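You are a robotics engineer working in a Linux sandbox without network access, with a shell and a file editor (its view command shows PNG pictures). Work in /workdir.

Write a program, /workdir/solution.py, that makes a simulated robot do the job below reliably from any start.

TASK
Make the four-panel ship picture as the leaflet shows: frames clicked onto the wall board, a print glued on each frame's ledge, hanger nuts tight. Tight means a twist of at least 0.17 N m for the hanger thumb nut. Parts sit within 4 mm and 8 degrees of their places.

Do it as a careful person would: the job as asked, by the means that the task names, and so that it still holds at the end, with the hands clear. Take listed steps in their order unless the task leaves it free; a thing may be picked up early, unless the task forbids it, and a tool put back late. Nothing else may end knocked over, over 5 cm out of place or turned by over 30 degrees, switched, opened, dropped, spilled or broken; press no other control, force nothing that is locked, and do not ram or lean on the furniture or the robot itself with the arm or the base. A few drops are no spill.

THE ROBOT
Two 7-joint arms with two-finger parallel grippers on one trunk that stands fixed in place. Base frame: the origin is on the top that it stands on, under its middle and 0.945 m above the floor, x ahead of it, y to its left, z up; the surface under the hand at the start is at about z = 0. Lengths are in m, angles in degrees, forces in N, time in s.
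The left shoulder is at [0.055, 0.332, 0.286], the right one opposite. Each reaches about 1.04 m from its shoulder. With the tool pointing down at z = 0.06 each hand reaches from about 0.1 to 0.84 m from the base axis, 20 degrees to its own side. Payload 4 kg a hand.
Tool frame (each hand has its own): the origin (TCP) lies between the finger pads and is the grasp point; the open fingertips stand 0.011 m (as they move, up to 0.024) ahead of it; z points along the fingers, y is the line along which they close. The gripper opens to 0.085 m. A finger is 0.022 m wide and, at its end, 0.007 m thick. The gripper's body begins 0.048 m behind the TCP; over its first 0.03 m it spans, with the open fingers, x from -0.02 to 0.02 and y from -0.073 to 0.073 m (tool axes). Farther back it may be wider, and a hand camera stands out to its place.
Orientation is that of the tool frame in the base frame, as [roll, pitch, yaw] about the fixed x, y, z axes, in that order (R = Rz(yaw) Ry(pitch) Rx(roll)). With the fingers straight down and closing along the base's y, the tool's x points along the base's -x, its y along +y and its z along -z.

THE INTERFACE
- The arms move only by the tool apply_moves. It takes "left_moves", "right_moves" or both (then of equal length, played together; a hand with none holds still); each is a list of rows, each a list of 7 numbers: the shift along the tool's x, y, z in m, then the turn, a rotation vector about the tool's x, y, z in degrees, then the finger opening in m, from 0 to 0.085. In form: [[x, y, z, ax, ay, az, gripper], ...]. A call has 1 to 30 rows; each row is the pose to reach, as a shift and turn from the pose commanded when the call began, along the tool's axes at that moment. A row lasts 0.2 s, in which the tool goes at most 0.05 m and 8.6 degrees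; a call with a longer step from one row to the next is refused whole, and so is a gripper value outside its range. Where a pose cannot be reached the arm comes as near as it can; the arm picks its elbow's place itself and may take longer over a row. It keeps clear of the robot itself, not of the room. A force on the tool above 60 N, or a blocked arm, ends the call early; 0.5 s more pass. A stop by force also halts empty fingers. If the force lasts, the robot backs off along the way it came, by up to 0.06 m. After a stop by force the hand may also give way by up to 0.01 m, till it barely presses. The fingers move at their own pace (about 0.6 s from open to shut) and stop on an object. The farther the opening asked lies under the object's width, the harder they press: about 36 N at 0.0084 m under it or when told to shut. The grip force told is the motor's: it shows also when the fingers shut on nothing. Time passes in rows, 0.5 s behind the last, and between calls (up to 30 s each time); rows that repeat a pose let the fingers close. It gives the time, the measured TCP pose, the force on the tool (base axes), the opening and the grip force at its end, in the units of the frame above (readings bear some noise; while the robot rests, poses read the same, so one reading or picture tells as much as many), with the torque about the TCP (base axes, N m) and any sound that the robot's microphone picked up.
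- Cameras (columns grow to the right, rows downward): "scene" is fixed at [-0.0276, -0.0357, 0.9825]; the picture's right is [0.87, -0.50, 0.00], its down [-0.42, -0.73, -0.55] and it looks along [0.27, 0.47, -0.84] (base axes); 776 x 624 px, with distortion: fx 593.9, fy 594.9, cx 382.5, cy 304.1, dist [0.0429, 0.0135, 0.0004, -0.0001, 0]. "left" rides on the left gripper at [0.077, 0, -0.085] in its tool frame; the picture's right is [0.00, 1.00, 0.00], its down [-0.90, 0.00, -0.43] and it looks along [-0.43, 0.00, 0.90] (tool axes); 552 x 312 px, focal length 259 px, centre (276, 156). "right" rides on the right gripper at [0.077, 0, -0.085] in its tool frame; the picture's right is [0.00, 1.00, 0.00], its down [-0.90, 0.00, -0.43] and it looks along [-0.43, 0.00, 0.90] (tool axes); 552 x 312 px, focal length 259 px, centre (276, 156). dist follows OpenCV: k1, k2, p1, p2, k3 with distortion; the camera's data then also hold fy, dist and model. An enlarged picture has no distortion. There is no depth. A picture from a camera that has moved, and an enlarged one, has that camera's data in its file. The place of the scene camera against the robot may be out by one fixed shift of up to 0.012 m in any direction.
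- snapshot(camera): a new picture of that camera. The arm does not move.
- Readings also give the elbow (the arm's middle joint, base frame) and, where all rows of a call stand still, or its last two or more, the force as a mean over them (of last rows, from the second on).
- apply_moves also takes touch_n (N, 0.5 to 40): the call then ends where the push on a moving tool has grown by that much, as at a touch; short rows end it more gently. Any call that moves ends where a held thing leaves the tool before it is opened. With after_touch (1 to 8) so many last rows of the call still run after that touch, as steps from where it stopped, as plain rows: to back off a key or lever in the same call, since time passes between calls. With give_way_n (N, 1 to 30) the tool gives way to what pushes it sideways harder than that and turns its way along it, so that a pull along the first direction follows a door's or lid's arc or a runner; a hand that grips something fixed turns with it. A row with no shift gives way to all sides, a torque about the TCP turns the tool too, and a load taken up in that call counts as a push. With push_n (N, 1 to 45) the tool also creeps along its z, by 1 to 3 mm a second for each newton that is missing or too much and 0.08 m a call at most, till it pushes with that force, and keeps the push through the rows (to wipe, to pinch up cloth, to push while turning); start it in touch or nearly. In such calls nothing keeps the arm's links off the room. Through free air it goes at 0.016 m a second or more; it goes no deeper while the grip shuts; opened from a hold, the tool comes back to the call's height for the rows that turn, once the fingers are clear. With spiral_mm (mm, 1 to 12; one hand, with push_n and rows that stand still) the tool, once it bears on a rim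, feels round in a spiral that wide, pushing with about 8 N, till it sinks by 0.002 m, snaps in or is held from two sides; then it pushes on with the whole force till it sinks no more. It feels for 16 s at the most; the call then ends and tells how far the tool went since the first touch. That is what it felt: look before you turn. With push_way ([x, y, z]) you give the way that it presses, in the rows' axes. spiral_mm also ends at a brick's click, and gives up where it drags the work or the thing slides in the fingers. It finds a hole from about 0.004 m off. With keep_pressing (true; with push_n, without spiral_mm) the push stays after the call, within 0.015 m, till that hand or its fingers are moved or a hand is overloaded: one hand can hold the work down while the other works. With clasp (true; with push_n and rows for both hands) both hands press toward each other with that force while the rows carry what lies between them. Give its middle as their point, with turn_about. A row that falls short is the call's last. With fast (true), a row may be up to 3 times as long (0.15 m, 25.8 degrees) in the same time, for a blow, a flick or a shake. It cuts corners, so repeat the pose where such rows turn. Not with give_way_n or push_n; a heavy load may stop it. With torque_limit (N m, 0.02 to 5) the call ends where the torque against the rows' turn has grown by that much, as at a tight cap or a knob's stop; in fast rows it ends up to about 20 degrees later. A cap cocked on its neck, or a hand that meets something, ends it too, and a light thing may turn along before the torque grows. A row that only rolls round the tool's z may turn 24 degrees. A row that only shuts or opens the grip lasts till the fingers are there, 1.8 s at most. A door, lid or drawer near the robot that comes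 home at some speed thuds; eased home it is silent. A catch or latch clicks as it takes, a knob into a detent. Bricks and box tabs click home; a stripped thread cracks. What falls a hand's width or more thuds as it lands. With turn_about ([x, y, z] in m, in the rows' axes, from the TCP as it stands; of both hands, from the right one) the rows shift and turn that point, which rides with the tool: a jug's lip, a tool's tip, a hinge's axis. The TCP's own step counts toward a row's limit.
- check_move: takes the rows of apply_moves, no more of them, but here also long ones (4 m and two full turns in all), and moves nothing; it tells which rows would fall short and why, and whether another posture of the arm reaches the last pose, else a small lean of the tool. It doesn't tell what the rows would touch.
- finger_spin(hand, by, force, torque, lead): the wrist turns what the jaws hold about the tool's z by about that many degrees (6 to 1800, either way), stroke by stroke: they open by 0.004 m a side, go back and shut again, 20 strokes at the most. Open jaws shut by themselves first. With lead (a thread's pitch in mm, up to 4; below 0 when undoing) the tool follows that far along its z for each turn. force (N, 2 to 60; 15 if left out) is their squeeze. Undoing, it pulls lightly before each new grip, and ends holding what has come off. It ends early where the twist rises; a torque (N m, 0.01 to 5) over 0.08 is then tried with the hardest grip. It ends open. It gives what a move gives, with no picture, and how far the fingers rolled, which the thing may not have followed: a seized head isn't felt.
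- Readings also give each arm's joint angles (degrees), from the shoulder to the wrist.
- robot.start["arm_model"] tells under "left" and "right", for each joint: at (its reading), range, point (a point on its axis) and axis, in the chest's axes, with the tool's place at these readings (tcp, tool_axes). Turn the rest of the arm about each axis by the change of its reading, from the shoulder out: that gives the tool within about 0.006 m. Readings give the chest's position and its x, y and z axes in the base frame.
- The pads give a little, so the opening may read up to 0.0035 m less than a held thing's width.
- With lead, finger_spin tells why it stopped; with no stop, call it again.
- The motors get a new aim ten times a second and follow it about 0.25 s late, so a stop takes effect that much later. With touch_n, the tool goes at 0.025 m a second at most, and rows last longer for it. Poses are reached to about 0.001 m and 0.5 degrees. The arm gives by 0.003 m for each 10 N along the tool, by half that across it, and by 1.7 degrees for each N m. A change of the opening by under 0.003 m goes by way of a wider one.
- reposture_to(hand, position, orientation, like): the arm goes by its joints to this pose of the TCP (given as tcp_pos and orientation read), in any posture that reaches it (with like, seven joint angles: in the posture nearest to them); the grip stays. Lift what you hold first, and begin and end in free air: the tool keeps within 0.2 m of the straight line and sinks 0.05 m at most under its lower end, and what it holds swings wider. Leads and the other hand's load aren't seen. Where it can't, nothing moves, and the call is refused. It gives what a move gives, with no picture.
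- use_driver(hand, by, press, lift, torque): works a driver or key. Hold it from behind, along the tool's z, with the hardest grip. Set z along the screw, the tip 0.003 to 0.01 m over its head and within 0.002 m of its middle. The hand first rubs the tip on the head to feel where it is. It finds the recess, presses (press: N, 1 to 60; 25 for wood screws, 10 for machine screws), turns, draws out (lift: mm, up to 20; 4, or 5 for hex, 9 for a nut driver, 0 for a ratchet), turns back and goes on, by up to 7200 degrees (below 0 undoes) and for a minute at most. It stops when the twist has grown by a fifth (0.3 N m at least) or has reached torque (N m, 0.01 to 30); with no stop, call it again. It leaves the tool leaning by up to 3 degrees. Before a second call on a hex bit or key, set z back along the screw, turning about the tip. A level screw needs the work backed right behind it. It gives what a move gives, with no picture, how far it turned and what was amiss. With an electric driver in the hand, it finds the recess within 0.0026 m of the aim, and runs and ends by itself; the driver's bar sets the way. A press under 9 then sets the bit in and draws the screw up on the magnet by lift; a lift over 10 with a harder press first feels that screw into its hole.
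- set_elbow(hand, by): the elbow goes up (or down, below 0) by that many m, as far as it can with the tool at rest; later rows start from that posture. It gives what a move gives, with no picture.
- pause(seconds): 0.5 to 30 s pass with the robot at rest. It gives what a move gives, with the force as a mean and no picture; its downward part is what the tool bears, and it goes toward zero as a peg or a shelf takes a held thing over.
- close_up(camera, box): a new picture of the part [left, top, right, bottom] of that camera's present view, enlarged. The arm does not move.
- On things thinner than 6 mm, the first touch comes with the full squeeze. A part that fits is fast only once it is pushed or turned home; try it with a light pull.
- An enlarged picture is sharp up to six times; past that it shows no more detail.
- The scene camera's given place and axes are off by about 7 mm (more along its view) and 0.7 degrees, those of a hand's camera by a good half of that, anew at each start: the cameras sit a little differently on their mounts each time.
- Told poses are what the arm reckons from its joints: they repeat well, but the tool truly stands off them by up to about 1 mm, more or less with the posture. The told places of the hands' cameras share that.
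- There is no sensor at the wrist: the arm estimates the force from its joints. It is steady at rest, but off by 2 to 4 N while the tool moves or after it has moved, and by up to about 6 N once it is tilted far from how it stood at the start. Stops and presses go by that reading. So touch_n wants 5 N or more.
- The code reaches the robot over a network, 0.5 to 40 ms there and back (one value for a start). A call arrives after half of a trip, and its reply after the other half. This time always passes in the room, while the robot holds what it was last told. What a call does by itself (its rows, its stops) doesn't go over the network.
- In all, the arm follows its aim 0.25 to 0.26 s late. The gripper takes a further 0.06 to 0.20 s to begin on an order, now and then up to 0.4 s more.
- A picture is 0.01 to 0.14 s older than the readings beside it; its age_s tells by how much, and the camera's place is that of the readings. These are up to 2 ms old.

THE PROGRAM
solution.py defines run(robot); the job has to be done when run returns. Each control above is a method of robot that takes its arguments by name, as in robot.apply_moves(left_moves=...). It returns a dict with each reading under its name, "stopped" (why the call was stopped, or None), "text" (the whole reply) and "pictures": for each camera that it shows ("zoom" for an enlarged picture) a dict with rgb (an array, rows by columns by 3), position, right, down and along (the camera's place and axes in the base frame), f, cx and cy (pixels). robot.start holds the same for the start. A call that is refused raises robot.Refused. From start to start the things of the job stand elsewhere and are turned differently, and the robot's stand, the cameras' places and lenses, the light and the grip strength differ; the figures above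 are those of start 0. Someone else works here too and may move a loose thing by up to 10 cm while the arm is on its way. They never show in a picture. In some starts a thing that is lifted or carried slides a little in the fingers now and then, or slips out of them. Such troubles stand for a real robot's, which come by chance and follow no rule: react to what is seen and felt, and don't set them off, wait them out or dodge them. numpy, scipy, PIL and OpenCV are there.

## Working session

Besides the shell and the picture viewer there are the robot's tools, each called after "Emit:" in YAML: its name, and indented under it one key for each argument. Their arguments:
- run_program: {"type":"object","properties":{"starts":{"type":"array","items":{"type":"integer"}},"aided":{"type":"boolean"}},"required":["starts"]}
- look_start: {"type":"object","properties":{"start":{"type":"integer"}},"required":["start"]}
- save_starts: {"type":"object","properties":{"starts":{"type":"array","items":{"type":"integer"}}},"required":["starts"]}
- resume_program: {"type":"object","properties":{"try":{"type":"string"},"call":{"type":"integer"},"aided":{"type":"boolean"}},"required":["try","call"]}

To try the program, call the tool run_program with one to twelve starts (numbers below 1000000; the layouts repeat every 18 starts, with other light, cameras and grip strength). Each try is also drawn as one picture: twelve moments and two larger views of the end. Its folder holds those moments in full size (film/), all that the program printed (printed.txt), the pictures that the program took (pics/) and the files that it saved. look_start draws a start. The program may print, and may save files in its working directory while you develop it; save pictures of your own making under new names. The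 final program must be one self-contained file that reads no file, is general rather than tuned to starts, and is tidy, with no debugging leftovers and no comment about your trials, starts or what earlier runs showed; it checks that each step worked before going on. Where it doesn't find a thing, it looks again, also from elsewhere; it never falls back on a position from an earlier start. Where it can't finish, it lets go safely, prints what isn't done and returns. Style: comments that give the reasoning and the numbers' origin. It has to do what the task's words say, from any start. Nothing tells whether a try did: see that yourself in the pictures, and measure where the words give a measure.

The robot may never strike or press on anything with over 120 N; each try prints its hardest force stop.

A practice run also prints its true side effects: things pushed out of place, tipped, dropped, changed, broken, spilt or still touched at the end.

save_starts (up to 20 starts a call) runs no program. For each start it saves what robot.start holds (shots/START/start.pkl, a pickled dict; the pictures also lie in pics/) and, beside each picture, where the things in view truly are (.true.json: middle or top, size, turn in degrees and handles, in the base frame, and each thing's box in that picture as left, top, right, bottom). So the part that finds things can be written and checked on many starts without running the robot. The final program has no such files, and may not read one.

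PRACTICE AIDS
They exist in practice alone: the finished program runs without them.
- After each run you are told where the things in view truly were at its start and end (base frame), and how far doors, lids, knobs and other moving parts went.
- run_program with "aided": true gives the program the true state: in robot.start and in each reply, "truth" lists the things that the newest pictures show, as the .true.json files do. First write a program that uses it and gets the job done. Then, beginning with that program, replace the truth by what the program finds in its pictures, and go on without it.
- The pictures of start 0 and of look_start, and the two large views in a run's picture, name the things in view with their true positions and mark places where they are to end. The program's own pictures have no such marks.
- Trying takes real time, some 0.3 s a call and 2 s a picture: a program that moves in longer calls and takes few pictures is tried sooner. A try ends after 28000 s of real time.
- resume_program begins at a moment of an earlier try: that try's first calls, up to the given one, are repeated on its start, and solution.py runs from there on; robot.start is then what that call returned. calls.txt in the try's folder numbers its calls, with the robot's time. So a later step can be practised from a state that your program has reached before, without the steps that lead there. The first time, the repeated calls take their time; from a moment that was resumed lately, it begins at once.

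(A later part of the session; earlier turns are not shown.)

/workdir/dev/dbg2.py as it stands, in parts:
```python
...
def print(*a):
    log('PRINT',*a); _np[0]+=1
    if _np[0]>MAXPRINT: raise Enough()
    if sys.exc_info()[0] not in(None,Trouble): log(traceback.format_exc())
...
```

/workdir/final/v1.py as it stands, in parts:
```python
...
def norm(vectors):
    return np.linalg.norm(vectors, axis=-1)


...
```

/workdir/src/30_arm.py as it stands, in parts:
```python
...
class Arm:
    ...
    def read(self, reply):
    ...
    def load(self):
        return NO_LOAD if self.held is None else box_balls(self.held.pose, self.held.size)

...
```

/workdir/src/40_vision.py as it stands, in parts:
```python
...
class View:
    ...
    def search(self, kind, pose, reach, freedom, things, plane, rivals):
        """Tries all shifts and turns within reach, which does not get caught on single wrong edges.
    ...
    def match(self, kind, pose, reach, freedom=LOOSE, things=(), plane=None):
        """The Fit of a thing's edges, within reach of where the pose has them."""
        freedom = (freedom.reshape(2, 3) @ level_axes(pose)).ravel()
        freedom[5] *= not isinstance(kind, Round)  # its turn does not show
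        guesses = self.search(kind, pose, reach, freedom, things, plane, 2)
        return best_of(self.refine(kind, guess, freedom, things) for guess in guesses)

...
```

```bash
cd /workdir; cat src/40_vision.py | sed -n 1,215p; awk '/STEP 5/,/STEP 6/' runs/047_start223/log.txt | cut -c1-210 | sed -n 8,40p
```

```text
# ---------------------------------------------------------------- reading pictures

def nudge(step):
    """Pose of a shift and a rotation vector, six numbers."""
    return pose_of(step[:3], cv2.Rodrigues(np.radians(step[3:]))[0])


def level_axes(pose):
    """A thing's own axes as rows, the most upright one last."""
    return np.roll(np.eye(3), np.abs(pose[2, :3]).argmax() + 1, 1)


# How far a fit may be expected to change a pose: shifts along and turns about those axes.
SLIDING = np.array([0.01, 0.01, 0, 0, 0, 10])
RESTING = np.array([0.01, 0.01, 0.001, 2, 2, 10])  # the camera's own error is allowed for
LOOSE = np.array([0.01, 0.01, 0.01, 10, 10, 10])


def finger_boxes(tool, opening):
    """Boxes (pose, size) round the pads and their links, with 3 mm to spare."""
    half, tip = opening / 2, tip_ahead(opening)
    return [(tool @ shift(0, side * y, z), size) for side in (1, -1) for y, z, size in (
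        (half + 0.005, tip - 0.025, (0.028, 0.015, 0.056)), (half + 0.022, tip - 0.065, (0.04, 0.055, 0.06)))]


class Match:
    """Points on a thing's edges, and the lines in one picture that they were found on."""

    def __init__(self, view, points, weights, pixels, across, scale):
        self.view, self.points, self.weights, self.pixels, self.across = view, points, weights, pixels, across
        self.scale = scale  # pixels a metre

    def misses(self, pose, mount=None):
        return ((self.view.pixels(carry(pose, self.points), mount) - self.pixels) * self.across).sum(1)

    def errors(self, pose, mount=None):
        """Weighted misses, less what is let off.

        The arm's own error shifts a whole picture by some 0.3 mm, and by as much a thing seems to swell or
        shrink, as the light picks out the one or the other edge of its chamfers.
        """
        errors = self.misses(pose, mount) * self.weights
        slopes = np.c_[self.across, np.ones(len(errors))] * self.weights[:, None] * 0.0003 * self.scale
        slip = np.linalg.solve(slopes.T @ slopes + np.eye(3), slopes.T @ errors)
        return np.r_[errors - slopes @ slip, slip]


# share is that of the thing's edges that were found at the pose; merit also weighs how strong they are.
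Fit = namedtuple("Fit", "matches pose share merit", defaults=([], None, 0.0, 0.0))


def best_of(fits):
    return max(fits, key=lambda fit: fit.merit, default=Fit())


def adjust(matches, pose, freedom):
    """The pose near the given one that fits the matches best."""
    def errors(step):
        moved = pose @ nudge(step * freedom)
        return np.concatenate([step] + [m.errors(moved) for m in matches])

    return pose @ nudge(least_squares(errors, np.zeros(6), method="lm").x * freedom)


class View:
    """A picture of a hand camera."""

    def __init__(self, picture, arm):
        self.rgb = picture["rgb"].astype(np.float32)
        axes = Rotation.from_matrix(np.column_stack([picture[k] for k in ("right", "down", "along")]))
        self.told = pose_of(picture["position"], axes.as_matrix())
        self.focal, self.centre = picture["f"], np.array([picture["cx"], picture["cy"]]) - 0.5
        self.arm, self.tool = arm, self.told @ inverse(CAMERA)
        self.fingers = finger_boxes(self.tool, arm.opening)
        self.load = [] if arm.held is None else [(self.tool @ arm.held.pose, arm.held.size + 0.006)]

    @property
    def eye(self):
        return (self.told @ self.arm.mount)[:3, 3]

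    def pixels(self, points, mount=None):
        seen = carry(inverse(self.told @ (self.arm.mount if mount is None else mount)), points)
        return self.centre + self.focal * seen[..., :2] / np.maximum(seen[..., 2:], 1e-3)

    def sample(self, image, pixels):
        pixels = pixels.astype(np.float32)
        return cv2.remap(image, pixels[..., 0], pixels[..., 1], cv2.INTER_LINEAR, borderMode=cv2.BORDER_REPLICATE)

    def shows(self, points, things=()):
        """Whether points are in the picture, and hidden neither by the hand nor by the things."""
        pixels = self.pixels(points)
        shown = ((pixels > 2) & (pixels < np.array(self.rgb.shape[1::-1]) - 3)).all(-1)
        for pose, size in self.fingers + self.load + [(t.pose, t.size - 0.001) for t in things]:
            eye = carry(inverse(pose), self.eye)
            way = carry(inverse(pose), points) - eye + 1e-9
            a, b = ((side * np.array(size) / 2 - eye) / way for side in (-1, 1))
            shown &= np.maximum(np.minimum(a, b).max(-1), 0) > np.minimum(np.maximum(a, b).min(-1), 1)
        return shown

    def hues(self, rgb):
        """Red - green, green - blue and brightness, all against the bench's colour."""
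        rgb = (rgb + 4) / self.arm.tint
        bright = rgb.mean(-1)
        return (rgb[..., 0] - rgb[..., 1]) / bright, (rgb[..., 1] - rgb[..., 2]) / bright, bright

    def colours(self, points):
        return self.hues(self.sample(self.rgb, self.pixels(points)))

    def plan(self, z, step, things=()):
        """A level grid of points over the bench, and which of them show something else than the things."""
        x, y = np.meshgrid(np.arange(-0.08, 0.66, step), self.eye[1] + np.arange(-0.4, 0.4, step))
        points = np.dstack([x, y, np.full(x.shape, z)])
        return points, self.shows(self.eye + (points - self.eye) * self.eye[2] / (self.eye[2] - z), things)

    def bench_colour(self):
        """The commonest hue at the bench's height is the bench's own."""
        points, shown = self.plan(0, 0.008)
        rgb = self.sample(self.rgb, self.pixels(points))[shown] + 4
        hue = np.diff(np.log(rgb))
        count = (norm(hue[:, None] - hue[None, ::11]) < 0.03).sum(0)
        return np.median(rgb[norm(hue - hue[::11][count.argmax()]) < 0.04], 0)

    def candidates(self, kind, things):
        """(contrast, pose) wherever a patch of the kind's shape and colour stands out, best first."""
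        step = np.clip(kind.radius / 20, 0.0016, 0.005)
        points, shown = self.plan(kind.rests_at + kind.loops[0][1], step, things)
        rating = kind.colour(*self.colours(points))
        rating = np.where(shown, rating, np.median(rating[shown])).astype(np.float32)
        half = int((kind.radius + 0.012) / step) + 1
        rating = cv2.copyMakeBorder(rating, *[half] * 4, cv2.BORDER_CONSTANT, value=float(np.median(rating)))
        yaws = np.arange(0, kind.period, np.clip(np.degrees(1.2 * step / kind.radius), 1.5, 15))
        contrast = []
        for yaw in yaws:
            patch = np.zeros((2 * half + 1, 2 * half + 1), np.uint8)
            for i, (corners, _, _) in sorted(enumerate(kind.loops), key=lambda l: -np.ptp(l[1][0])):
                outline = np.int32((corners @ turn("z", yaw)[:2, :2].T / step + half) * 16)
                cv2.fillPoly(patch, [outline], int(i == 0), shift=4)
            around = cv2.dilate(patch, np.ones((3, 3)), iterations=int(0.008 / step) + 1) - patch
            template = np.float32(patch / patch.sum() - around / around.sum())
            contrast.append(cv2.matchTemplate(rating, template, cv2.TM_CCORR))
        best = np.max(contrast, 0)
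        peaks = np.argwhere((best == ndimage.maximum_filter(best, int(kind.size[:2].min() / step))) & (best > 0.3))
        return sorted(((best[i, j], flat(*points[i, j, :2], kind.rests_at + kind.size[2] / 2,
                                         yaws[np.argmax([c[i, j] for c in contrast])]))
                       for i, j in peaks), key=lambda c: -c[0])

    def edges(self, kind, pose, things):
        """Points, directions and worth of the thing's edges that show, in its own frame."""
        edges = kind.edges(carry(inverse(pose), self.eye), self.focal)
        shown = self.shows(carry(pose, edges[0]), things)
        return [each[shown] for each in edges]

    def profiles(self, kind, pose, reach, things):
        """Samples across the thing's visible edges, as far as reach to each side.

        Gives the edge points as a Match, the offsets in pixels and the contrast at each of them.
        """
        points, tangents, worth = self.edges(kind, pose, things)
        if len(points) < 12:
            raise Trouble("the %s is not in sight" % kind.name)
        pixels = self.pixels(carry(pose, points))
        along = self.pixels(carry(pose, points + 1e-4 * tangents)) - pixels
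        across = along[:, ::-1] * [1, -1] / norm(along)[:, None]
        scale = self.focal / np.median(norm(carry(pose, points) - self.eye))
        step = max(reach * scale / 15, 0.25)
        blur = max(min(step, kind.blur * scale), 0.8)
        fine = int(np.ceil(step / blur))  # samples a step; the strongest around a step stands for it
        offsets = np.arange(-15 * fine, 15 * fine + 1) * step / fine
        colours = self.sample(cv2.GaussianBlur(self.rgb, (0, 0), blur),
                              pixels[:, None] + offsets[:, None] * across[:, None])
        colours = ndimage.gaussian_filter1d(colours, 0.5 / step, axis=1, mode="nearest") if step < 1 else colours
        contrast = norm(np.gradient(colours, step / fine / blur, axis=1)) / (colours.mean((1, 2))[:, None] + 40)
        if kind is PRINT and reach > 0.004:  # waves and the rest's rim look like its ends: go by where the blue begins
            blue = np.gradient(printed(*self.hues(colours)), step / fine / blur, axis=1)
            contrast = 0.04 * np.tanh(contrast / 0.1) + 0.3 * np.maximum(blue, 0)
        contrast = ndimage.maximum_filter1d(contrast, int(1.5 * fine) | 1, axis=1)
        return Match(self, points, worth, pixels, across, scale), offsets[::fine], contrast[:, ::fine]

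    def search(self, kind, pose, reach, freedom, things, plane, rivals):
        """Tries all shifts and turns within reach, which does not get caught on single wrong edges.

        It runs along the first two rows of plane, in the thing's frame, and about the third; or else in the
        level and in depth. Gives the best pose, and up to so many rivals: a frame's rim and ledge also fit
        fairly well on one another.
        """
        sight, deep = carry(inverse(pose), self.eye), plane is None and freedom[:3].min() > RESTING[2]
        axes = level_axes(pose) if plane is None else plane
        steps = np.c_[np.vstack([axes[:2], 0 * UP, 3 * sight / norm(sight)]),
                      np.outer([0, 0, np.degrees(1 / kind.radius), 0], axes[2])] * (freedom > 0) * reach / 9
        grid = np.array(list(itertools.product(range(-9, 10), range(-9, 10), range(-5, 6),
                                               range(-3, 4) if deep else [0])), np.float32)
        match, offsets, contrast = self.profiles(kind, pose, 1.5 * reach, things)
        few = np.arange(0, len(contrast), len(contrast) // 150 + 1)
        slopes = np.float32([match.misses(pose @ nudge(s))[few] for s in steps] / (offsets[1] - offsets[0]))
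        index = np.clip(np.rint(grid @ slopes).astype(np.int32) + 15, 0, 30)
        score = np.tanh(contrast / 0.08)[few, index] @ np.sqrt(match.weights[few]) * (1 - 0.002 * norm(grid))
        poses, enough = [], 0.88 * score.max()
        while len(poses) < rivals + 1 and score.max() >= enough:
            best = grid[score.argmax()]
            poses.append(pose @ nudge(best @ steps))
            score[norm((grid - best)[:, :2] @ steps[:2, :3]) < max(0.003, reach / 3)] = -1
        if reach / 3 < max(0.001, 1.5 / match.scale):
            return poses
        return [self.search(kind, pose, reach / 3, freedom, things, plane, 0)[0] for pose in poses]

    def refine(self, kind, pose, freedom, things):
        """Each point goes to the clearest edge close by, and outliers count less and less."""
        for reach in (0.004, 0.002, 0.001, 0.0005):
            match, offsets, contrast = self.profiles(kind, pose, reach, things)
            left, middle, right = contrast[:, :-2], contrast[:, 1:-1], contrast[:, 2:]
            clear = np.tanh(middle / 0.07) * (middle > left) * (middle >= right)
            near = 1 / (1 + (4 * offsets[1:-1] / offsets[-1]) ** 2)
            at = np.arange(len(clear)), (clear * near).argmax(1)
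  #150 close_up left
    ~inspect bow print from [319, 170, 20] True | vs truth [0.1, -0.1, -0.5] yaw -0.3 tilt 0/0
    ~seek wave print [0.318, 0.079, 0.02]
  #151 l t=340 repost dq=1  p=[291.4, 34.2, 117.7] f=[1.5, -0.3, -0.8] w=78.9 gf=0.1 tz=0.01 q=[64, 30, 1, 109, 16, 51, -134] 
  #152 close_up left
    ~inspect wave print from [318, 79, 20] True | vs truth [-0.3, -0.6, -0.5] yaw -0.4 tilt 0/0
    ~seek stern print [0.479, 0.078, 0.02]
  #153 l t=344 repost dq=1  p=[434.3, 53.0, 117.6] f=[1.4, -1.9, -1.5] w=78.9 gf=0.1 tz=-0.01 q=[47, 32, 1, 104, 21, 42, -92] 
  #154 close_up left
    ~inspect stern print from [479, 78, 20] True | vs truth [-0.6, -0.3, -0.5] yaw -0.5 tilt 0/0
    ~seek rock print [0.483, 0.166, 0.02]
  #155 l t=346 repost dq=2  p=[456.6, 122.2, 118.2] f=[0.6, -1.9, -0.4] w=78.9 gf=0.0 tz=0.01 q=[39, 33, 2, 102, 19, 49, -111] 
  #156 close_up left
    ~inspect rock print from [483, 166, 20] True | vs truth [0.2, -0.7, -0.5] yaw -0.4 tilt 0/0
  #157 l t=347 apply_ 1r[0.0, -0.0, -0.0, 0.0, 0.0, -0.0, 70.0]  p=[456.4, 121.8, 117.9] f=[1.1, -2.1, -0.9] w=70.8 gf=0.1 tz=0.02 q=[39, 33, 2, 102, 19, 49, -111] 
  #158 l t=353 repost dq=1  p=[380.0, 352.6, 156.3] f=[0.3, -0.5, -1.0] w=70.8 gf=0.0 tz=0.01 q=[1, 20, 0, 115, 7, 55, -22] 
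  #159 l t=355 repost dq=0  p=[314.3, 351.2, 105.2] f=[0.1, -1.4, 0.4] w=70.8 gf=0.0 tz=-0.03 q=[-4, 22, 0, 127, 1, 43, 4] 
  #160 close_up left
    ~board_by_mark frame n=272 share=0.94/0.67 d=[0.7, -0.2, 0.5] r=[0.1, 0.4, 0.2] | vs truth [-0.3, -0.0, 0.5] yaw 0.4 tilt 0/0
    ~pick rock print at [0.481, 0.168, 0.02] left cost 20 tilt 12 final True
  #161 l t=356 apply_ 1r[0.0, 0.0, 0.0, 0.0, -0.0, 0.0, 70.0]  p=[314.4, 351.1, 105.2] f=[0.0, -1.2, 0.4] w=70.8 gf=0.1 tz=-0.01 q=[-4, 22, 0, 127, 1, 43, 4] 
  #162 l t=359 repost dq=1  p=[365.6, 344.7, 146.2] f=[-1.2, -0.6, -0.7] w=70.8 gf=0.1 tz=-0.04 q=[-4, 18, -8, 121, 9, 48, 49] 
  #163 l t=364 repost dq=0  p=[463.6, 167.9, 110.2] f=[0.7, 0.0, -1.4] w=70.8 gf=0.1 tz=-0.11 q=[10, 28, -20, 116, 31, 30, 127] 
  #164 l t=364 apply_ 1r[-0.2, 0.2, 0.0, -0.0, 0.0, -0.0, 70.0]  p=[463.5, 168.1, 110.2] f=[0.8, -0.6, -1.4] w=70.8 gf=0.1 tz=-0.09 q=[10, 28, -20, 116, 31, 30, 127] 
  #165 close_up left
    ~reach_for print n=122 share=0.99/0.72 d=[-0.0, -0.4, 0.1] r=[-0.0, 0.2, 0.1] | vs truth [-0.2, 0.4, -0.8] yaw -0.3 tilt 0/0
  #166 l t=366 apply_ 2r[0.1, 1.0, 50.0, -0.0, 0.0, -0.1, 70.0]  p=[473.6, 169.2, 61.2] f=[0.5, -0.7, -0.3] w=70.8 gf=0.1 tz=-0.01 q=[14, 34, -14, 117, 36, 23, 122] 
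  #167 close_up left
    ~reach_for print n=122 share=0.96/0.73 d=[-0.1, -0.2, -0.2] r=[-0.1, -0.1, -0.0] | vs truth [0.1, 0.3, -0.5] yaw -0.3 tilt 0/0
  #168 l t=368 apply_ 8r[-0.2, -0.1, 30.0, -0.0, -0.0, -0.0, 70.0] {'touch_n': 6} p=[480.2, 169.0, 31.9] f=[2.3, -1.3, 0.5] w=70.8 gf=0.0 tz=-0.01 q=[17, 38, -10, 117, 39, 18, 119] 
  #169 l t=369 apply_ 1r[-0.0, 0.0, 0.0, 0.0, 0.0, 0.0, 54.0]  p=[480.2, 169.0, 31.9] f=[2.7, -0.9, 0.4] w=58.0 gf=17.6 tz=-0.06 q=[17, 38, -10, 117, 39, 18, 119] 
  #170 l t=370 apply_ 3r[-12.5, 0.0, -58.7, 0.0, 0.0, 0.0, 54.0]  p=[480.0, 169.2, 92.3] f=[1.2, -1.0, -1.7] w=58.0 gf=16.8 tz=-0.11 q=[11, 31, -18, 114, 32, 28, 127] 
  #171 l t=376 repost dq=1  p=[419.4, 102.5, 132.5] f=[0.8, -0.9, -0.5] w=58.0 gf=17.3 tz=-0.08 q=[30, 31, -8, 101, 10, 53, 47] 
```

```bash
cd /workdir; sed -n 215,260p src/40_vision.py; awk '/STEP 5/,/STEP 6/' runs/047_start223/log.txt | cut -c1-190 | sed -n 41,62p; ls runs/0[34][0-9]_*/log.txt | wc -l; for r in runs/0{35,36,37,38,39,40,41,42,43,44,45,47}_*; do c=$(grep -c "board_by_mark frame" $r/log.txt 2>/dev/null); [ "${c:-0}" -gt 0 ] && echo -n "$r:$c "; done
```

```text
            at = np.arange(len(clear)), (clear * near).argmax(1)
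            bend = np.minimum(left - 2 * middle + right, -1e-9)[at]
            found = offsets[1:-1][at[1]] + (offsets[1] - offsets[0]) * np.clip((left - right)[at] / bend / 2, -1, 1)
            match.pixels = match.pixels + found[:, None] * match.across
            # Neighbouring points err together: a picture counts as 30 of them, each good to half a pixel.
            worth = match.weights
            match.weights = worth * clear[at] * near[at[1]] * 2 * np.sqrt(30 / max(worth.sum(), 60))
            pose = adjust([match], pose, freedom)
        close = np.abs(match.misses(pose)) < max(1.25, 0.00025 * match.scale)  # the chamfers leave that much doubt
        good = close & (clear[at] > 0) & (middle[at] > kind.faintest)
        # Short edges tell as much as long ones: a point counts the less, the more others run the same way.
        worth = worth / ((match.across @ match.across.T) ** 2 @ worth + 0.05 * worth.sum())
        return Fit([match], pose, *np.average([good, good * np.tanh(middle[at] / 0.15)], 1, worth))

    def match(self, kind, pose, reach, freedom=LOOSE, things=(), plane=None):
        """The Fit of a thing's edges, within reach of where the pose has them."""
        freedom = (freedom.reshape(2, 3) @ level_axes(pose)).ravel()
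        freedom[5] *= not isinstance(kind, Round)  # its turn does not show
        guesses = self.search(kind, pose, reach, freedom, things, plane, 2)
        return best_of(self.refine(kind, guess, freedom, things) for guess in guesses)

    @cached_property
    def features(self):
        """Pixels that can be told again in other pictures, and their looks."""
        grey = cv2.cvtColor(np.uint8(255 * (self.rgb / 255) ** 0.6), cv2.COLOR_RGB2GRAY)  # the prints are dark
        keys, looks = cv2.SIFT_create(contrastThreshold=0.015, enable_precise_upscale=True).detectAndCompute(grey, None)
        return np.reshape([key.pt for key in keys], (-1, 2)), looks if keys else np.zeros((0, 128), np.float32)

    def marks(self, pose):
        """The features on the print that lies there, as points in its own frame, and their looks."""
        pixels, looks = self.features
        camera = inverse(pose) @ self.told @ self.arm.mount
        rays = np.c_[pixels - self.centre, np.full(len(pixels), self.focal)] @ camera[:3, :3].T
        points = camera[:3, 3] + rays * (PRINT.size[2] / 2 - camera[2, 3]) / rays[:, 2:]
        on_it = (np.abs(points[:, :2]) < PRINT.size[:2] / 2 - 0.003).all(1) & self.shows(carry(pose, points))
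        return points[on_it], looks[on_it]

    def trace(self, marks):
        """Finds a print by the marks of its picture, however it lies. Gives the match and the pose."""
        pixels, looks = self.features
        pairs = [(points[best.queryIdx], pixels[best.trainIdx])
                 for points, known in marks if len(points) and len(pixels) > 1
                 for best, second in cv2.BFMatcher().knnMatch(known, looks, 2) if best.distance < 0.8 * second.distance]
        if len(pairs) < 10:
            raise Trouble("the print's picture does not show")
        points, pixels = (np.array(each) for each in zip(*pairs))
  #172 l t=378 repost dq=1  p=[429.0, 314.4, 149.2] f=[0.8, -0.3, -1.3] w=58.0 gf=17.4 tz=-0.01 q=[2, 23, -6, 111, 10, 51, 56] 
  #173 l t=381 repost dq=0  p=[313.8, 351.5, 105.3] f=[1.2, -3.2, 0.3] w=58.0 gf=16.9 tz=-0.1 q=[-4, 22, 0, 127, 1, 43, 4] 
  #174 close_up left
    ~see_load print n=101 share=0.94/0.76 d=[-0.0, -0.8, 0.4] r=[-0.2, -0.0, 0.0] | vs truth [-0.2, -0.7, 0.6] yaw 0.4 tilt 0/0
    ~see_load print n=101 share=0.94/0.76 d=[-0.0, -0.8, 0.4] r=[-0.2, -0.0, 0.0] | vs truth [-0.2, -0.7, 0.6] yaw 0.4 tilt 0/0
    ~see_load print n=101 share=0.94/0.76 d=[-0.0, -0.8, 0.4] r=[-0.2, -0.0, 0.0] | vs truth [-0.2, -0.7, 0.6] yaw 0.4 tilt 0/0
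  #175 l t=384 apply_ 11r[8.8, -1.3, 39.4, -0.0, -0.0, -0.1, 54.0] {'touch_n': 6} p=[314.1, 351.7, 64.4] f=[0.5, -0.7, -1.7] w=58.0 gf=17.4 tz=0.11 q=[-4, 28, 1, 129, 1, 35, 4] 
  #176 l t=387 apply_ 10r[2.9, -0.0, 13.7, -0.0, -0.0, -0.0, 54.0] {'touch_n': 6} p=[314.3, 351.6, 57.6] f=[0.3, -1.1, 0.1] w=58.0 gf=18.0 tz=0.03 q=[-4, 29, 1, 130, 1, 33, 4] ["stopped in r
  #177 snapshot left
    ~see_load print n=101 share=0.99/0.87 d=[0.1, -0.4, 0.1] r=[-0.1, 0.2, -0.1] | vs truth [-0.2, -0.2, 0.3] yaw 0.3 tilt 0/0
    ~see_load print n=101 share=0.99/0.87 d=[0.1, -0.4, 0.1] r=[-0.1, 0.2, -0.1] | vs truth [-0.2, -0.2, 0.3] yaw 0.3 tilt 0/0
    ~see_load print n=101 share=0.99/0.87 d=[0.1, -0.4, 0.1] r=[-0.1, 0.2, -0.1] | vs truth [-0.2, -0.2, 0.3] yaw 0.3 tilt 0/0
    ~centre print n=101 share=0.99/0.87 d=[0.1, -0.4, 0.1] r=[-0.1, 0.2, -0.1] | vs truth [-0.2, -0.2, 0.3] yaw 0.3 tilt 0/0
    ~centre frame n=87 share=0.98/0.72 d=[-0.2, 1.6, -0.0] r=[0.0, -0.0, -0.1] | vs truth [-1.5, -0.2, 0.2] yaw 0.3 tilt 0/0
    ~INTO centre [-0.03  1.19] 0.02
  #178 l t=388 apply_ 1r[-2.2, -0.5, -5.1, -0.0, 0.1, -0.0, 54.0]  p=[312.8, 352.4, 62.8] f=[1.0, -1.8, -1.5] w=58.0 gf=17.3 tz=-0.04 q=[-4, 28, 1, 130, 1, 34, 4] 
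  #179 l t=389 apply_ 9r[2.5, 0.0, 11.7, 0.0, 0.0, -0.0, 54.0] {'touch_n': 6} p=[313.0, 352.4, 57.3] f=[0.5, -2.2, 0.6] w=58.0 gf=17.2 tz=-0.07 q=[-4, 29, 1, 130, 1, 33, 4] ["stopped in row 
  #180 snapshot left
    ~see_load print n=101 share=0.99/0.87 d=[0.1, -0.4, 0.1] r=[-0.1, 0.1, -0.1] | vs truth [-0.1, 0.5, 0.4] yaw 0.3 tilt 0/0
    ~see_load print n=101 share=0.99/0.87 d=[0.1, -0.4, 0.1] r=[-0.1, 0.1, -0.1] | vs truth [-0.1, 0.5, 0.4] yaw 0.3 tilt 0/0
    ~see_load print n=101 share=0.99/0.87 d=[0.1, -0.4, 0.1] r=[-0.1, 0.1, -0.1] | vs truth [-0.1, 0.5, 0.4] yaw 0.3 tilt 0/0
    ~centre print n=101 share=0.99/0.87 d=[0.1, -0.4, 0.1] r=[-0.1, 0.1, -0.1] | vs truth [-0.1, 0.5, 0.4] yaw 0.3 tilt 0/0
117
runs/038_start146:4 runs/038_start150:4 runs/038_start153:2 runs/038_start156:4 runs/038_start157:4 runs/038_start158:4 runs/038_start159:4 runs/038_start160:4 runs/038_start161:2 runs/038_start54:2 runs/039_start0:4 runs/039_start153:4 runs/039_start156:4 runs/039_start158:1 runs/039_start161:2 runs/039_start162:4 runs/039_start163:1 runs/039_start169:4 runs/039_start172:4 runs/040_start0:5 runs/040_start158:4 runs/040_start161:4 runs/040_start163:4 runs/040_start175:2 runs/040_start176:4 runs/040_start178:4 runs/040_start182:1 runs/040_start54:4 runs/040_start55:4 runs/041_start0:1 runs/041_start175:4 runs/041_start176:4 runs/041_start182:3 runs/041_start185:1 runs/041_start187:4 runs/041_start193:4 runs/041_start197:4 runs/041_start54:4 runs/041_start55:4 runs/042_start198:4 runs/042_start199:4 runs/042_start202:4 runs/042_start204:4 runs/042_start205:4 runs/042_start206:4 runs/042_start208:4 runs/042_start209:4 runs/042_start210:4 runs/042_start212:4 runs/042_start213:4 runs/042_start214:4 runs/043_start202:1 runs/044_start202:1 runs/047_start210:4 runs/047_start217:4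 runs/047_start220:4 runs/047_start222:4 runs/047_start223:4 runs/047_start227:7 
```

```bash
cd /workdir; sed -n 1,120p src/15_parts.py; cat dev/data.py | head -40
```

```text
# ---------------------------------------------------------------- the parts

def rectangle(width, length, x=0.0, y=0.0):
    return np.array([[-1, -1], [1, -1], [1, 1], [-1, 1]]) * [width / 2, length / 2] + [x, y]


def circle(diameter, x=0.0, y=0.0, corners=20):
    angle = np.linspace(0, 2 * np.pi, corners, endpoint=False)
    return np.c_[np.cos(angle), np.sin(angle)] * diameter / 2 + [x, y]


def ramp(value, low, high):
    return np.clip((value - low) / (high - low), 0, 1)


class Kind:
    """A sort of thing: its box, its edges and its colour.

    loops are (corners, top, foot), heights over the underside; the first is the outline, the others are of
    another colour; steps are loops within one colour. A hole's corners run clockwise. foot is None where only
    the top edge shows. colour rates pixels by (red - green) and (green - blue), both as parts of the brightness,
    and by the brightness; the bench is (0, 0, 1). The thing looks the same every period degrees.
    """

    def __init__(self, name, size, period=180, colour=None, loops=(), steps=(), rests_at=0.0,
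                 faintest=0.02, blur=0.0003):
        self.name, self.size, self.period, self.colour = name, np.array(size), period, colour
        self.loops = loops or [(rectangle(*size[:2]), size[2], 0.0)]
        self.discs = [self.loops[0], *steps]
        self.rests_at = rests_at  # height of its underside as it is laid out
        self.faintest = faintest  # the least contrast that counts as an edge
        self.blur = blur  # the most that a search may blur it: close edges bear little, grain and pictures need much
        self.radius = norm(self.size[:2]) / 2
        samples = []  # points on the edges; the edge's direction; the way to the side face's other edge
        for corners, top, foot in [*self.loops, *steps]:
            for a, b in zip(corners, np.roll(corners, -1, 0)):
                along = np.r_[b - a, 0] / norm(b - a)
                count = int(norm(b - a) / np.clip(self.radius / 20, 0.0015, 0.005)) + 1
                for part in (np.arange(count) + 1) / (count + 1):
                    for z, other in [(top, top)] if foot is None else [(top, foot), (foot, top)]:
                        samples.append([[*(a + part * (b - a)), z - size[2] / 2], along, UP * (other - z)])
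        self.points, self.tangents, self.sides = np.swapaxes(samples, 0, 1)

    def rise(self, pose):
        """How high its middle is over what it lies on; the measure that stands most nearly upright counts."""
        return self.size[np.abs(pose[2, :3]).argmax()] / 2

    def edges(self, eye, focal):
        """Points, directions and worth of the edges seen from eye. The two of a thin side face run together."""
        sight = eye - self.points
        facing = (np.cross(self.tangents, UP) * sight).sum(1) / norm(sight)
        side = facing * norm(self.sides) * focal / norm(sight)  # its width in pixels
        seen = (side > 0.6) | (self.sides[:, 2] <= 0)
        return self.points[seen], self.tangents[seen], np.where((side > 0.6) & (side < 2.5), 0.25, 1)[seen]


class Knob(Kind):
    """A thing of stacked discs that may be seen from any side; its last loop is the bore."""

    def edges(self, eye, focal):
        sight = self.points + np.arange(0.0005, 0.03, 0.001)[:, None, None] * (eye - self.points) / norm(eye)
        out, up = norm(sight[..., :2]), sight[..., 2] + self.size[2] / 2
        inside = [(out < 0.96 * norm(corners[0])) & (foot < up) & (up < top) for corners, top, foot in self.discs]
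        seen = ~np.any(inside, (0, 1))
        return self.points[seen], self.tangents[seen], np.ones(seen.sum())


class Round(Kind):
    """A thing of upright round pieces, each given by its y and the (radius, height) of its corners."""

    def __init__(self, name, size, pieces, colour=None, loops=()):
        super().__init__(name, size, 1, colour, loops, blur=0.01)
        angle = np.radians(np.arange(0, 360, 10))
        outward = np.c_[np.cos(angle), np.sin(angle), 0 * angle]
        self.skins = []  # grids of points and their normals
        for y, piece in pieces:
            piece, rings = np.array(piece) - [0, size[2] / 2], []
            slopes = np.r_[-np.pi / 2, -np.arctan2(*np.diff(piece, axis=0).T), np.pi / 2]
            for i, corner in enumerate(piece):
                rings += [(*corner, slope) for slope in np.linspace(slopes[i], slopes[i + 1], 4)]
                if i + 1 < len(piece):
                    count = int(norm(piece[i + 1] - corner) / 0.002)
                    rings += [(*p, slopes[i + 1]) for p in np.linspace(corner, piece[i + 1], count + 2)[1:-1]]
            radius, z, slope = np.array(rings).T[:, :, None, None]
            self.skins.append((radius * outward + z * UP + [0, y, 0], np.cos(slope) * outward + np.sin(slope) * UP))

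    def edges(self, eye, focal):
        """Its outline is where the skin turns away from the eye."""
        points, tangents = [], []
        for skin, normals in self.skins:
            facing = (normals * (eye - skin)).sum(-1)
            turns = (facing * np.roll(facing, 1, 1) < 0) | (facing * np.vstack([facing[:1], facing[:-1]]) < 0)
            points.append(skin[turns])
            tangents.append(np.cross(normals[turns], eye - skin[turns]))
        points, tangents = np.vstack(points), np.vstack(tangents)
        sight = points + np.arange(0.005, 0.1, 0.005)[:, None, None] * (eye - points) / norm(eye - points)[:, None]
        inside = (norm(sight[..., :2]) < self.size[0] / 2 - 0.002) & (np.abs(sight[..., 2] + 0.023) < 0.037)
        seen = ~inside.any(0)  # the body hides what lies behind it
        return points[seen], tangents[seen] / norm(tangents[seen])[:, None], np.ones(seen.sum())


def wooden(red, yellow, bright):
    return ramp(red + yellow, 0.1, 0.26)


def brassy(red, yellow, bright):
    return ramp(yellow, 0.22, 0.45)


def printed(red, yellow, bright):
    """The prints are blue all over, but for the red ship."""
    return np.maximum(ramp(-yellow, 0.03, 0.13), ramp(red - yellow, 0.1, 0.3))


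# All sizes are measured on the parts; a frame's outline lies under a chamfer of 1.5 mm. The board's x runs
# along its row of frames, its y to the edge with the studs; each frame clicks over two clips.
SLOTS = (np.arange(4) - 1.5) * 0.089
SLOT_Y = -0.018
exec(open('/workdir/dev/off.py').read())
def loadk(f):
    d=pickle.load(open(f,'rb')); d['pic']['rgb']=cv2.imdecode(d['pic'].pop('png'),1); return d
def ks(run,tag='*'): return [loadk(f) for f in sorted(glob.glob(f'/workdir/runs/{run}/k???_{tag}.pkl'))]
RUNS=['024_start29']+['025_start%d'%s for s in(19,24,26,30,32)]
def show(ims,out='/workdir/v/m.png',cols=3,w=None):
    ims=[np.dstack([i]*3) if i.ndim==2 else i for i in ims]; ims=[np.clip(i,0,255).astype(np.uint8) for i in ims]
    if w: ims=[cv2.resize(i,(w,int(i.shape[0]*w/i.shape[1])),interpolation=cv2.INTER_AREA if w<i.shape[1] else cv2.INTER_CUBIC) for i in ims]
    h=max(i.shape[0] for i in ims); W=max(i.shape[1] for i in ims); ims=[np.pad(i,((0,h-i.shape[0]),(0,W-i.shape[1]),(0,0))) for i in ims]
    while len(ims)%cols: ims.append(np.zeros_like(ims[0]))
    cv2.imwrite(out,np.vstack([np.hstack(ims[i:i+cols]) for i in range(0,len(ims),cols)])[:,:,::-1])
class FA:
    def __init__(s,room): s.room=room; s.mount=np.eye(4); s.tint=np.ones(3); s.held=None
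def views(run,tag='*',arms=None):
    room=Room(); arms=arms or {h:FA(room) for h in('left','right')}; out=[]
    for k in ks(run,tag):
        a=arms[k['side']]; a.pose=k['tool']; a.opening=k['opening']; v=View(k['pic'],a); v.k=k; out.append(v)
    return out
KIND={'wall board':BOARD,'small box frame':FRAME,'brass wall hanger':HANGER,'hanger thumb nut':NUT,'small glue bottle':BOTTLE,'hanger rest':HANGER_REST,**{n+' print':PRINT for n in('bow','rock','wave','stern')}}
def things(run):
    out=[]
    for t in pickle.load(open(f'/workdir/runs/{run}/truth.pkl','rb')):
        if t['name'] in KIND:
            k=KIND[t['name']]; p=tpose(t)
            if k is BOARD: p[2,3]=.007
            if k is PRINT: p[2,3]=.0205
            if k is BOTTLE: p[2,3]=.0625
            if k is HANGER_REST: p=p@turn('z',90)
            th=Thing(k,p); th.name=t['name']; th.t=t; out.append(th)
    return out
def draw(v,kind,pose,im=None,sc=1,col=(0,255,0)):
    if im is None: im=cv2.resize(v.rgb,None,fx=sc,fy=sc,interpolation=cv2.INTER_CUBIC).clip(0,255).astype(np.uint8)
    P=carry(pose,v.edges(kind,pose,())[0]); ok=slice(None)
    for u in (v.pixels(P[ok])+.5)*sc-.5: cv2.circle(im,tuple(np.int32(u*16)),12,col,-1,cv2.LINE_AA,4)
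    return im
```

```bash
cd /workdir; cat > dev/a48.py <<'E'
import sys,re,glob,pickle,numpy as np
R=[]
for d in sorted(glob.glob('/workdir/runs/0*')):
    if d.split('/')[-1][:3] not in('038','039','040','041','042','047'): continue
    try: L=open(d+'/log.txt').read().split('\n')
    except: continue
    n=None; cur=None
    for i,l in enumerate(L):
        m=re.match(r'  #(\d+) (snapshot|close_up)',l)
        if m: n=int(m.group(1))
        vt=re.search(r'vs truth (\[.*?\]) yaw (\S+)',l)
        if '~board_by_mark' in l: 
            if 'frame' in l and vt:
                sh=float(re.search(r'share=\S+/(\S+)',l).group(1))
                if cur is None or cur['n']!=n or sh>cur['fs']: cur=dict(d=d,n=n,fe=eval(vt.group(1)),fy=float(vt.group(2)),fs=sh,fsh=float(re.search(r'share=(\S+)/',l).group(1)))
            else: cur=None
        if cur and '~see_load print' in l and vt and cur.get('m',n)==n:
            sh=float(re.search(r'share=\S+/(\S+)',l).group(1))
            if 'm' not in cur: cur.update(m=n,pe=eval(vt.group(1)),py=float(vt.group(2)),ps=sh,pd=eval(re.search(r'd=(\[.*?\])',l).group(1))); R.append(cur)
for c in R:
    k=pickle.load(open('%s/k%04d_v.pkl'%(c['d'],c['n']),'rb')); T=k['tool']; u=T[:2,0]/np.linalg.norm(T[:2,0]); v=np.array([-u[1],u[0]])
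    c['tilt']=np.degrees(np.arcsin(T[2,0])); c['f']=np.array([u@c['fe'][:2],v@c['fe'][:2],c['fe'][2]]); c['p']=np.array([u@c['pe'][:2],v@c['pe'][:2],c['pe'][2]])
pickle.dump(R,open('/tmp/R.pkl','wb'))
np.set_printoptions(precision=2,suppress=True)
for t in(-24,-12,0,12,24):
    S=[c for c in R if abs(c['tilt']-t)<6 and abs(c['p'][0])<5]
    if not S: continue
    f=np.array([c['f'] for c in S]); p=np.array([c['p'] for c in S])
    print(t,len(S),'frame',f.mean(0),f.std(0),'print',p.mean(0),p.std(0),'rel',(f-p).mean(0),(f-p).std(0))
for c in R:
    e=c['f']-c['p']
    if abs(e[0])>1.1 or abs(e[1])>1.2: print(c['d'][-12:],c['n'],c['m'],round(c['tilt']),'f',c['f'],c['fsh'],'p',c['p'],c['ps'],'rel',e, c['pd'])
E
OMP_NUM_THREADS=1 python3 dev/a48.py
```

```text
-12 111 frame [-0.08 -0.1   0.  ] [1.2  0.91 0.27] print [ 0.09 -0.12  0.01] [0.76 0.83 0.6 ] rel [-0.16  0.02 -0.01] [1.09 0.55 0.6 ]
0 73 frame [ 0.14 -0.08  0.1 ] [1.25 0.94 0.28] print [ 0.13 -0.08  0.17] [0.92 0.8  0.56] rel [ 0.02  0.   -0.07] [1.31 0.6  0.56]
12 13 frame [ 0.71 -0.07  0.03] [0.93 1.23 0.23] print [0.4  0.19 0.4 ] [0.81 0.99 0.58] rel [ 0.31 -0.26 -0.37] [0.59 0.59 0.57]
038_start150 334 336 -12 f [-0.1  0.2  0. ] 0.7 p [1.11 0.89 0.8 ] 0.82 rel [-1.21 -0.69 -0.8 ] [-0.1, -0.3, 0.8]
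038_start150 405 407 0 f [-5.29  1.13  0.  ] 0.68 p [-0.3  0.   0.1] 0.7 rel [-4.99  1.13 -0.1 ] [-0.1, -0.3, -0.0]
038_start153 313 315 -12 f [2.6  0.06 0.  ] 0.71 p [ 1.2  -0.02 -0.3 ] 0.72 rel [1.4  0.08 0.3 ] [0.3, 0.6, 0.2]
038_start157 291 293 0 f [1.   0.41 0.  ] 0.82 p [-0.2  0.2 -0.3] 0.84 rel [1.2  0.21 0.3 ] [0.0, -0.3, -0.1]
038_start157 360 362 -12 f [-0.7   0.61  0.  ] 0.88 p [ 0.9  -0.01  0.3 ] 0.75 rel [-1.6   0.61 -0.3 ] [-0.2, 0.6, 0.2]
038_start158 363 365 0 f [-0.36 -2.71  0.  ] 0.8 p [ 0.01 -0.7   1.7 ] 0.78 rel [-0.37 -2.01 -1.7 ] [0.0, 0.7, 0.7]
038_start158 416 418 -12 f [-1.82 -2.85  0.  ] 0.65 p [-0.78 -0.72  1.5 ] 0.79 rel [-1.04 -2.13 -1.5 ] [-0.1, 0.1, 0.1]
038_start159 316 319 -12 f [-1.52  1.18  0.  ] 0.54 p [ 0.21 -0.9   0.4 ] 0.52 rel [-1.73  2.08 -0.4 ] [0.1, -0.5, 0.3]
038_start159 406 408 -12 f [-1.28 -1.12  0.  ] 0.7 p [ 0.1 -0.3 -0. ] 0.75 rel [-1.39 -0.82  0.  ] [-0.0, 0.1, -0.0]
038_start161 278 280 0 f [-0.21  1.    0.  ] 0.79 p [-1.31  1.59  0.5 ] 0.57 rel [ 1.1  -0.59 -0.5 ] [0.2, 0.5, 0.2]
038_start161 315 317 -12 f [0.3 1.2 0. ] 0.68 p [-1.1  1.4 -0.7] 0.49 rel [ 1.4 -0.2  0.7] [0.0, 0.2, -0.9]
039_start158 297 311 0 f [-4.61  0.63  0.  ] 0.82 p [2.18 1.53 1.7 ] 0.8 rel [-6.79 -0.9  -1.7 ] [0.2, -1.6, 0.5]
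039_start161 332 346 -12 f [-6.2  1.5  0. ] 0.76 p [-0.7  0.9  0.6] 0.61 rel [-5.5  0.6 -0.6] [-0.1, 1.1, 0.4]
039_start163 274 288 -12 f [-4.93 -1.19  0.  ] 0.75 p [ 0.47 -1.31  0.2 ] 0.66 rel [-5.4   0.12 -0.2 ] [0.0, 0.6, 0.3]
039_start169 289 303 -12 f [-0.98 -0.83  0.  ] 0.73 p [ 1.11 -0.47 -0.  ] 0.74 rel [-2.09 -0.36  0.  ] [0.0, -1.7, 0.9]
039_start169 393 408 0 f [3.79 0.95 0.  ] 0.73 p [-1.1   0.08 -0.2 ] 0.89 rel [4.89 0.87 0.2 ] [-0.0, -0.3, -0.5]
s/040_start0 437 450 -12 f [-0.3  0.3  0. ] 0.83 p [5.32 1.73 2.6 ] 0.41 rel [-5.62 -1.43 -2.6 ] [-0.4, 2.1, 0.5]
s/040_start0 467 478 -12 f [-0.4  0.3  0. ] 0.87 p [6.22 1.92 3.5 ] 0.43 rel [-6.62 -1.62 -3.5 ] [-1.3, 1.6, 0.4]
040_start161 311 325 -12 f [-1.1  1.7  0. ] 0.89 p [0.2 1.1 1.4] 0.63 rel [-1.3  0.6 -1.4] [-0.2, 0.4, 0.5]
040_start176 343 356 0 f [-0.09  1.1   0.  ] 0.74 p [-1.59  1.31  0.7 ] 0.68 rel [ 1.5  -0.21 -0.7 ] [0.2, 0.4, 0.6]
040_start182 277 291 -12 f [-0.2  0.3  0. ] 0.9 p [5.6  0.72 0.3 ] 0.53 rel [-5.8  -0.42 -0.3 ] [-0.2, -0.8, -0.2]
/040_start54 280 295 0 f [ 1.7  -0.19  0.  ] 0.73 p [ 0.3  0.5 -0. ] 0.86 rel [ 1.4  -0.69  0.  ] [0.1, -0.3, 0.1]
041_start185 276 290 -12 f [ 4.8  -0.99  0.  ] 0.68 p [ 0.2 -0.2  0.3] 0.77 rel [ 4.6  -0.79 -0.3 ] [-0.1, 0.1, -0.2]
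041_start187 337 350 0 f [1.19 0.43 0.  ] 0.91 p [ 2.5  -0.05  0.6 ] 0.79 rel [-1.31  0.47 -0.6 ] [-0.0, 1.1, -0.6]
041_start187 379 393 0 f [2.69 0.46 0.  ] 0.71 p [ 1.1  -0.08  0.5 ] 0.86 rel [ 1.59  0.54 -0.5 ] [-0.0, 0.3, 0.3]
041_start193 419 432 -12 f [-1.51 -0.99  0.  ] 0.83 p [-0.31 -1.3  -0.3 ] 0.83 rel [-1.2   0.31  0.3 ] [-0.1, 0.1, -0.2]
042_start202 279 293 -12 f [-0.4 -0.2 -0.3] 0.9 p [ 0.79 -0.81 -0.1 ] 0.66 rel [-1.2   0.61 -0.2 ] [0.0, 0.3, 0.1]
042_start204 431 446 -12 f [-1.7   0.51  0.3 ] 0.71 p [-0.2  0.1  1.4] 0.77 rel [-1.5   0.41 -1.1 ] [-0.2, -1.4, 0.6]
042_start209 266 281 -12 f [-0.6  0.6 -0.3] 0.88 p [-0.89 -0.71 -0.2 ] 0.58 rel [ 0.29  1.3  -0.1 ] [0.1, -0.4, -0.6]
042_start210 598 612 12 f [1.22 1.3  0.3 ] 0.78 p [-0.15  0.52  0.1 ] 0.76 rel [1.38 0.78 0.2 ] [-0.1, 0.1, 0.2]
042_start212 412 426 0 f [-0.78 -1.21  0.4 ] 0.8 p [-0.6  -0.01  0.2 ] 0.78 rel [-0.18 -1.2   0.2 ] [0.2, 0.3, 0.5]
047_start222 247 262 -12 f [-2.2   0.49  0.6 ] 0.72 p [-0.7  0.2  1.2] 0.71 rel [-1.5  0.3 -0.6] [-0.1, -0.5, 0.4]
047_start227 184 199 -12 f [ 1.9  -0.51 -0.2 ] 0.82 p [ 0.7 -0.3 -1.7] 0.57 rel [ 1.2  -0.21  1.5 ] [0.0, -0.6, -1.0]
```

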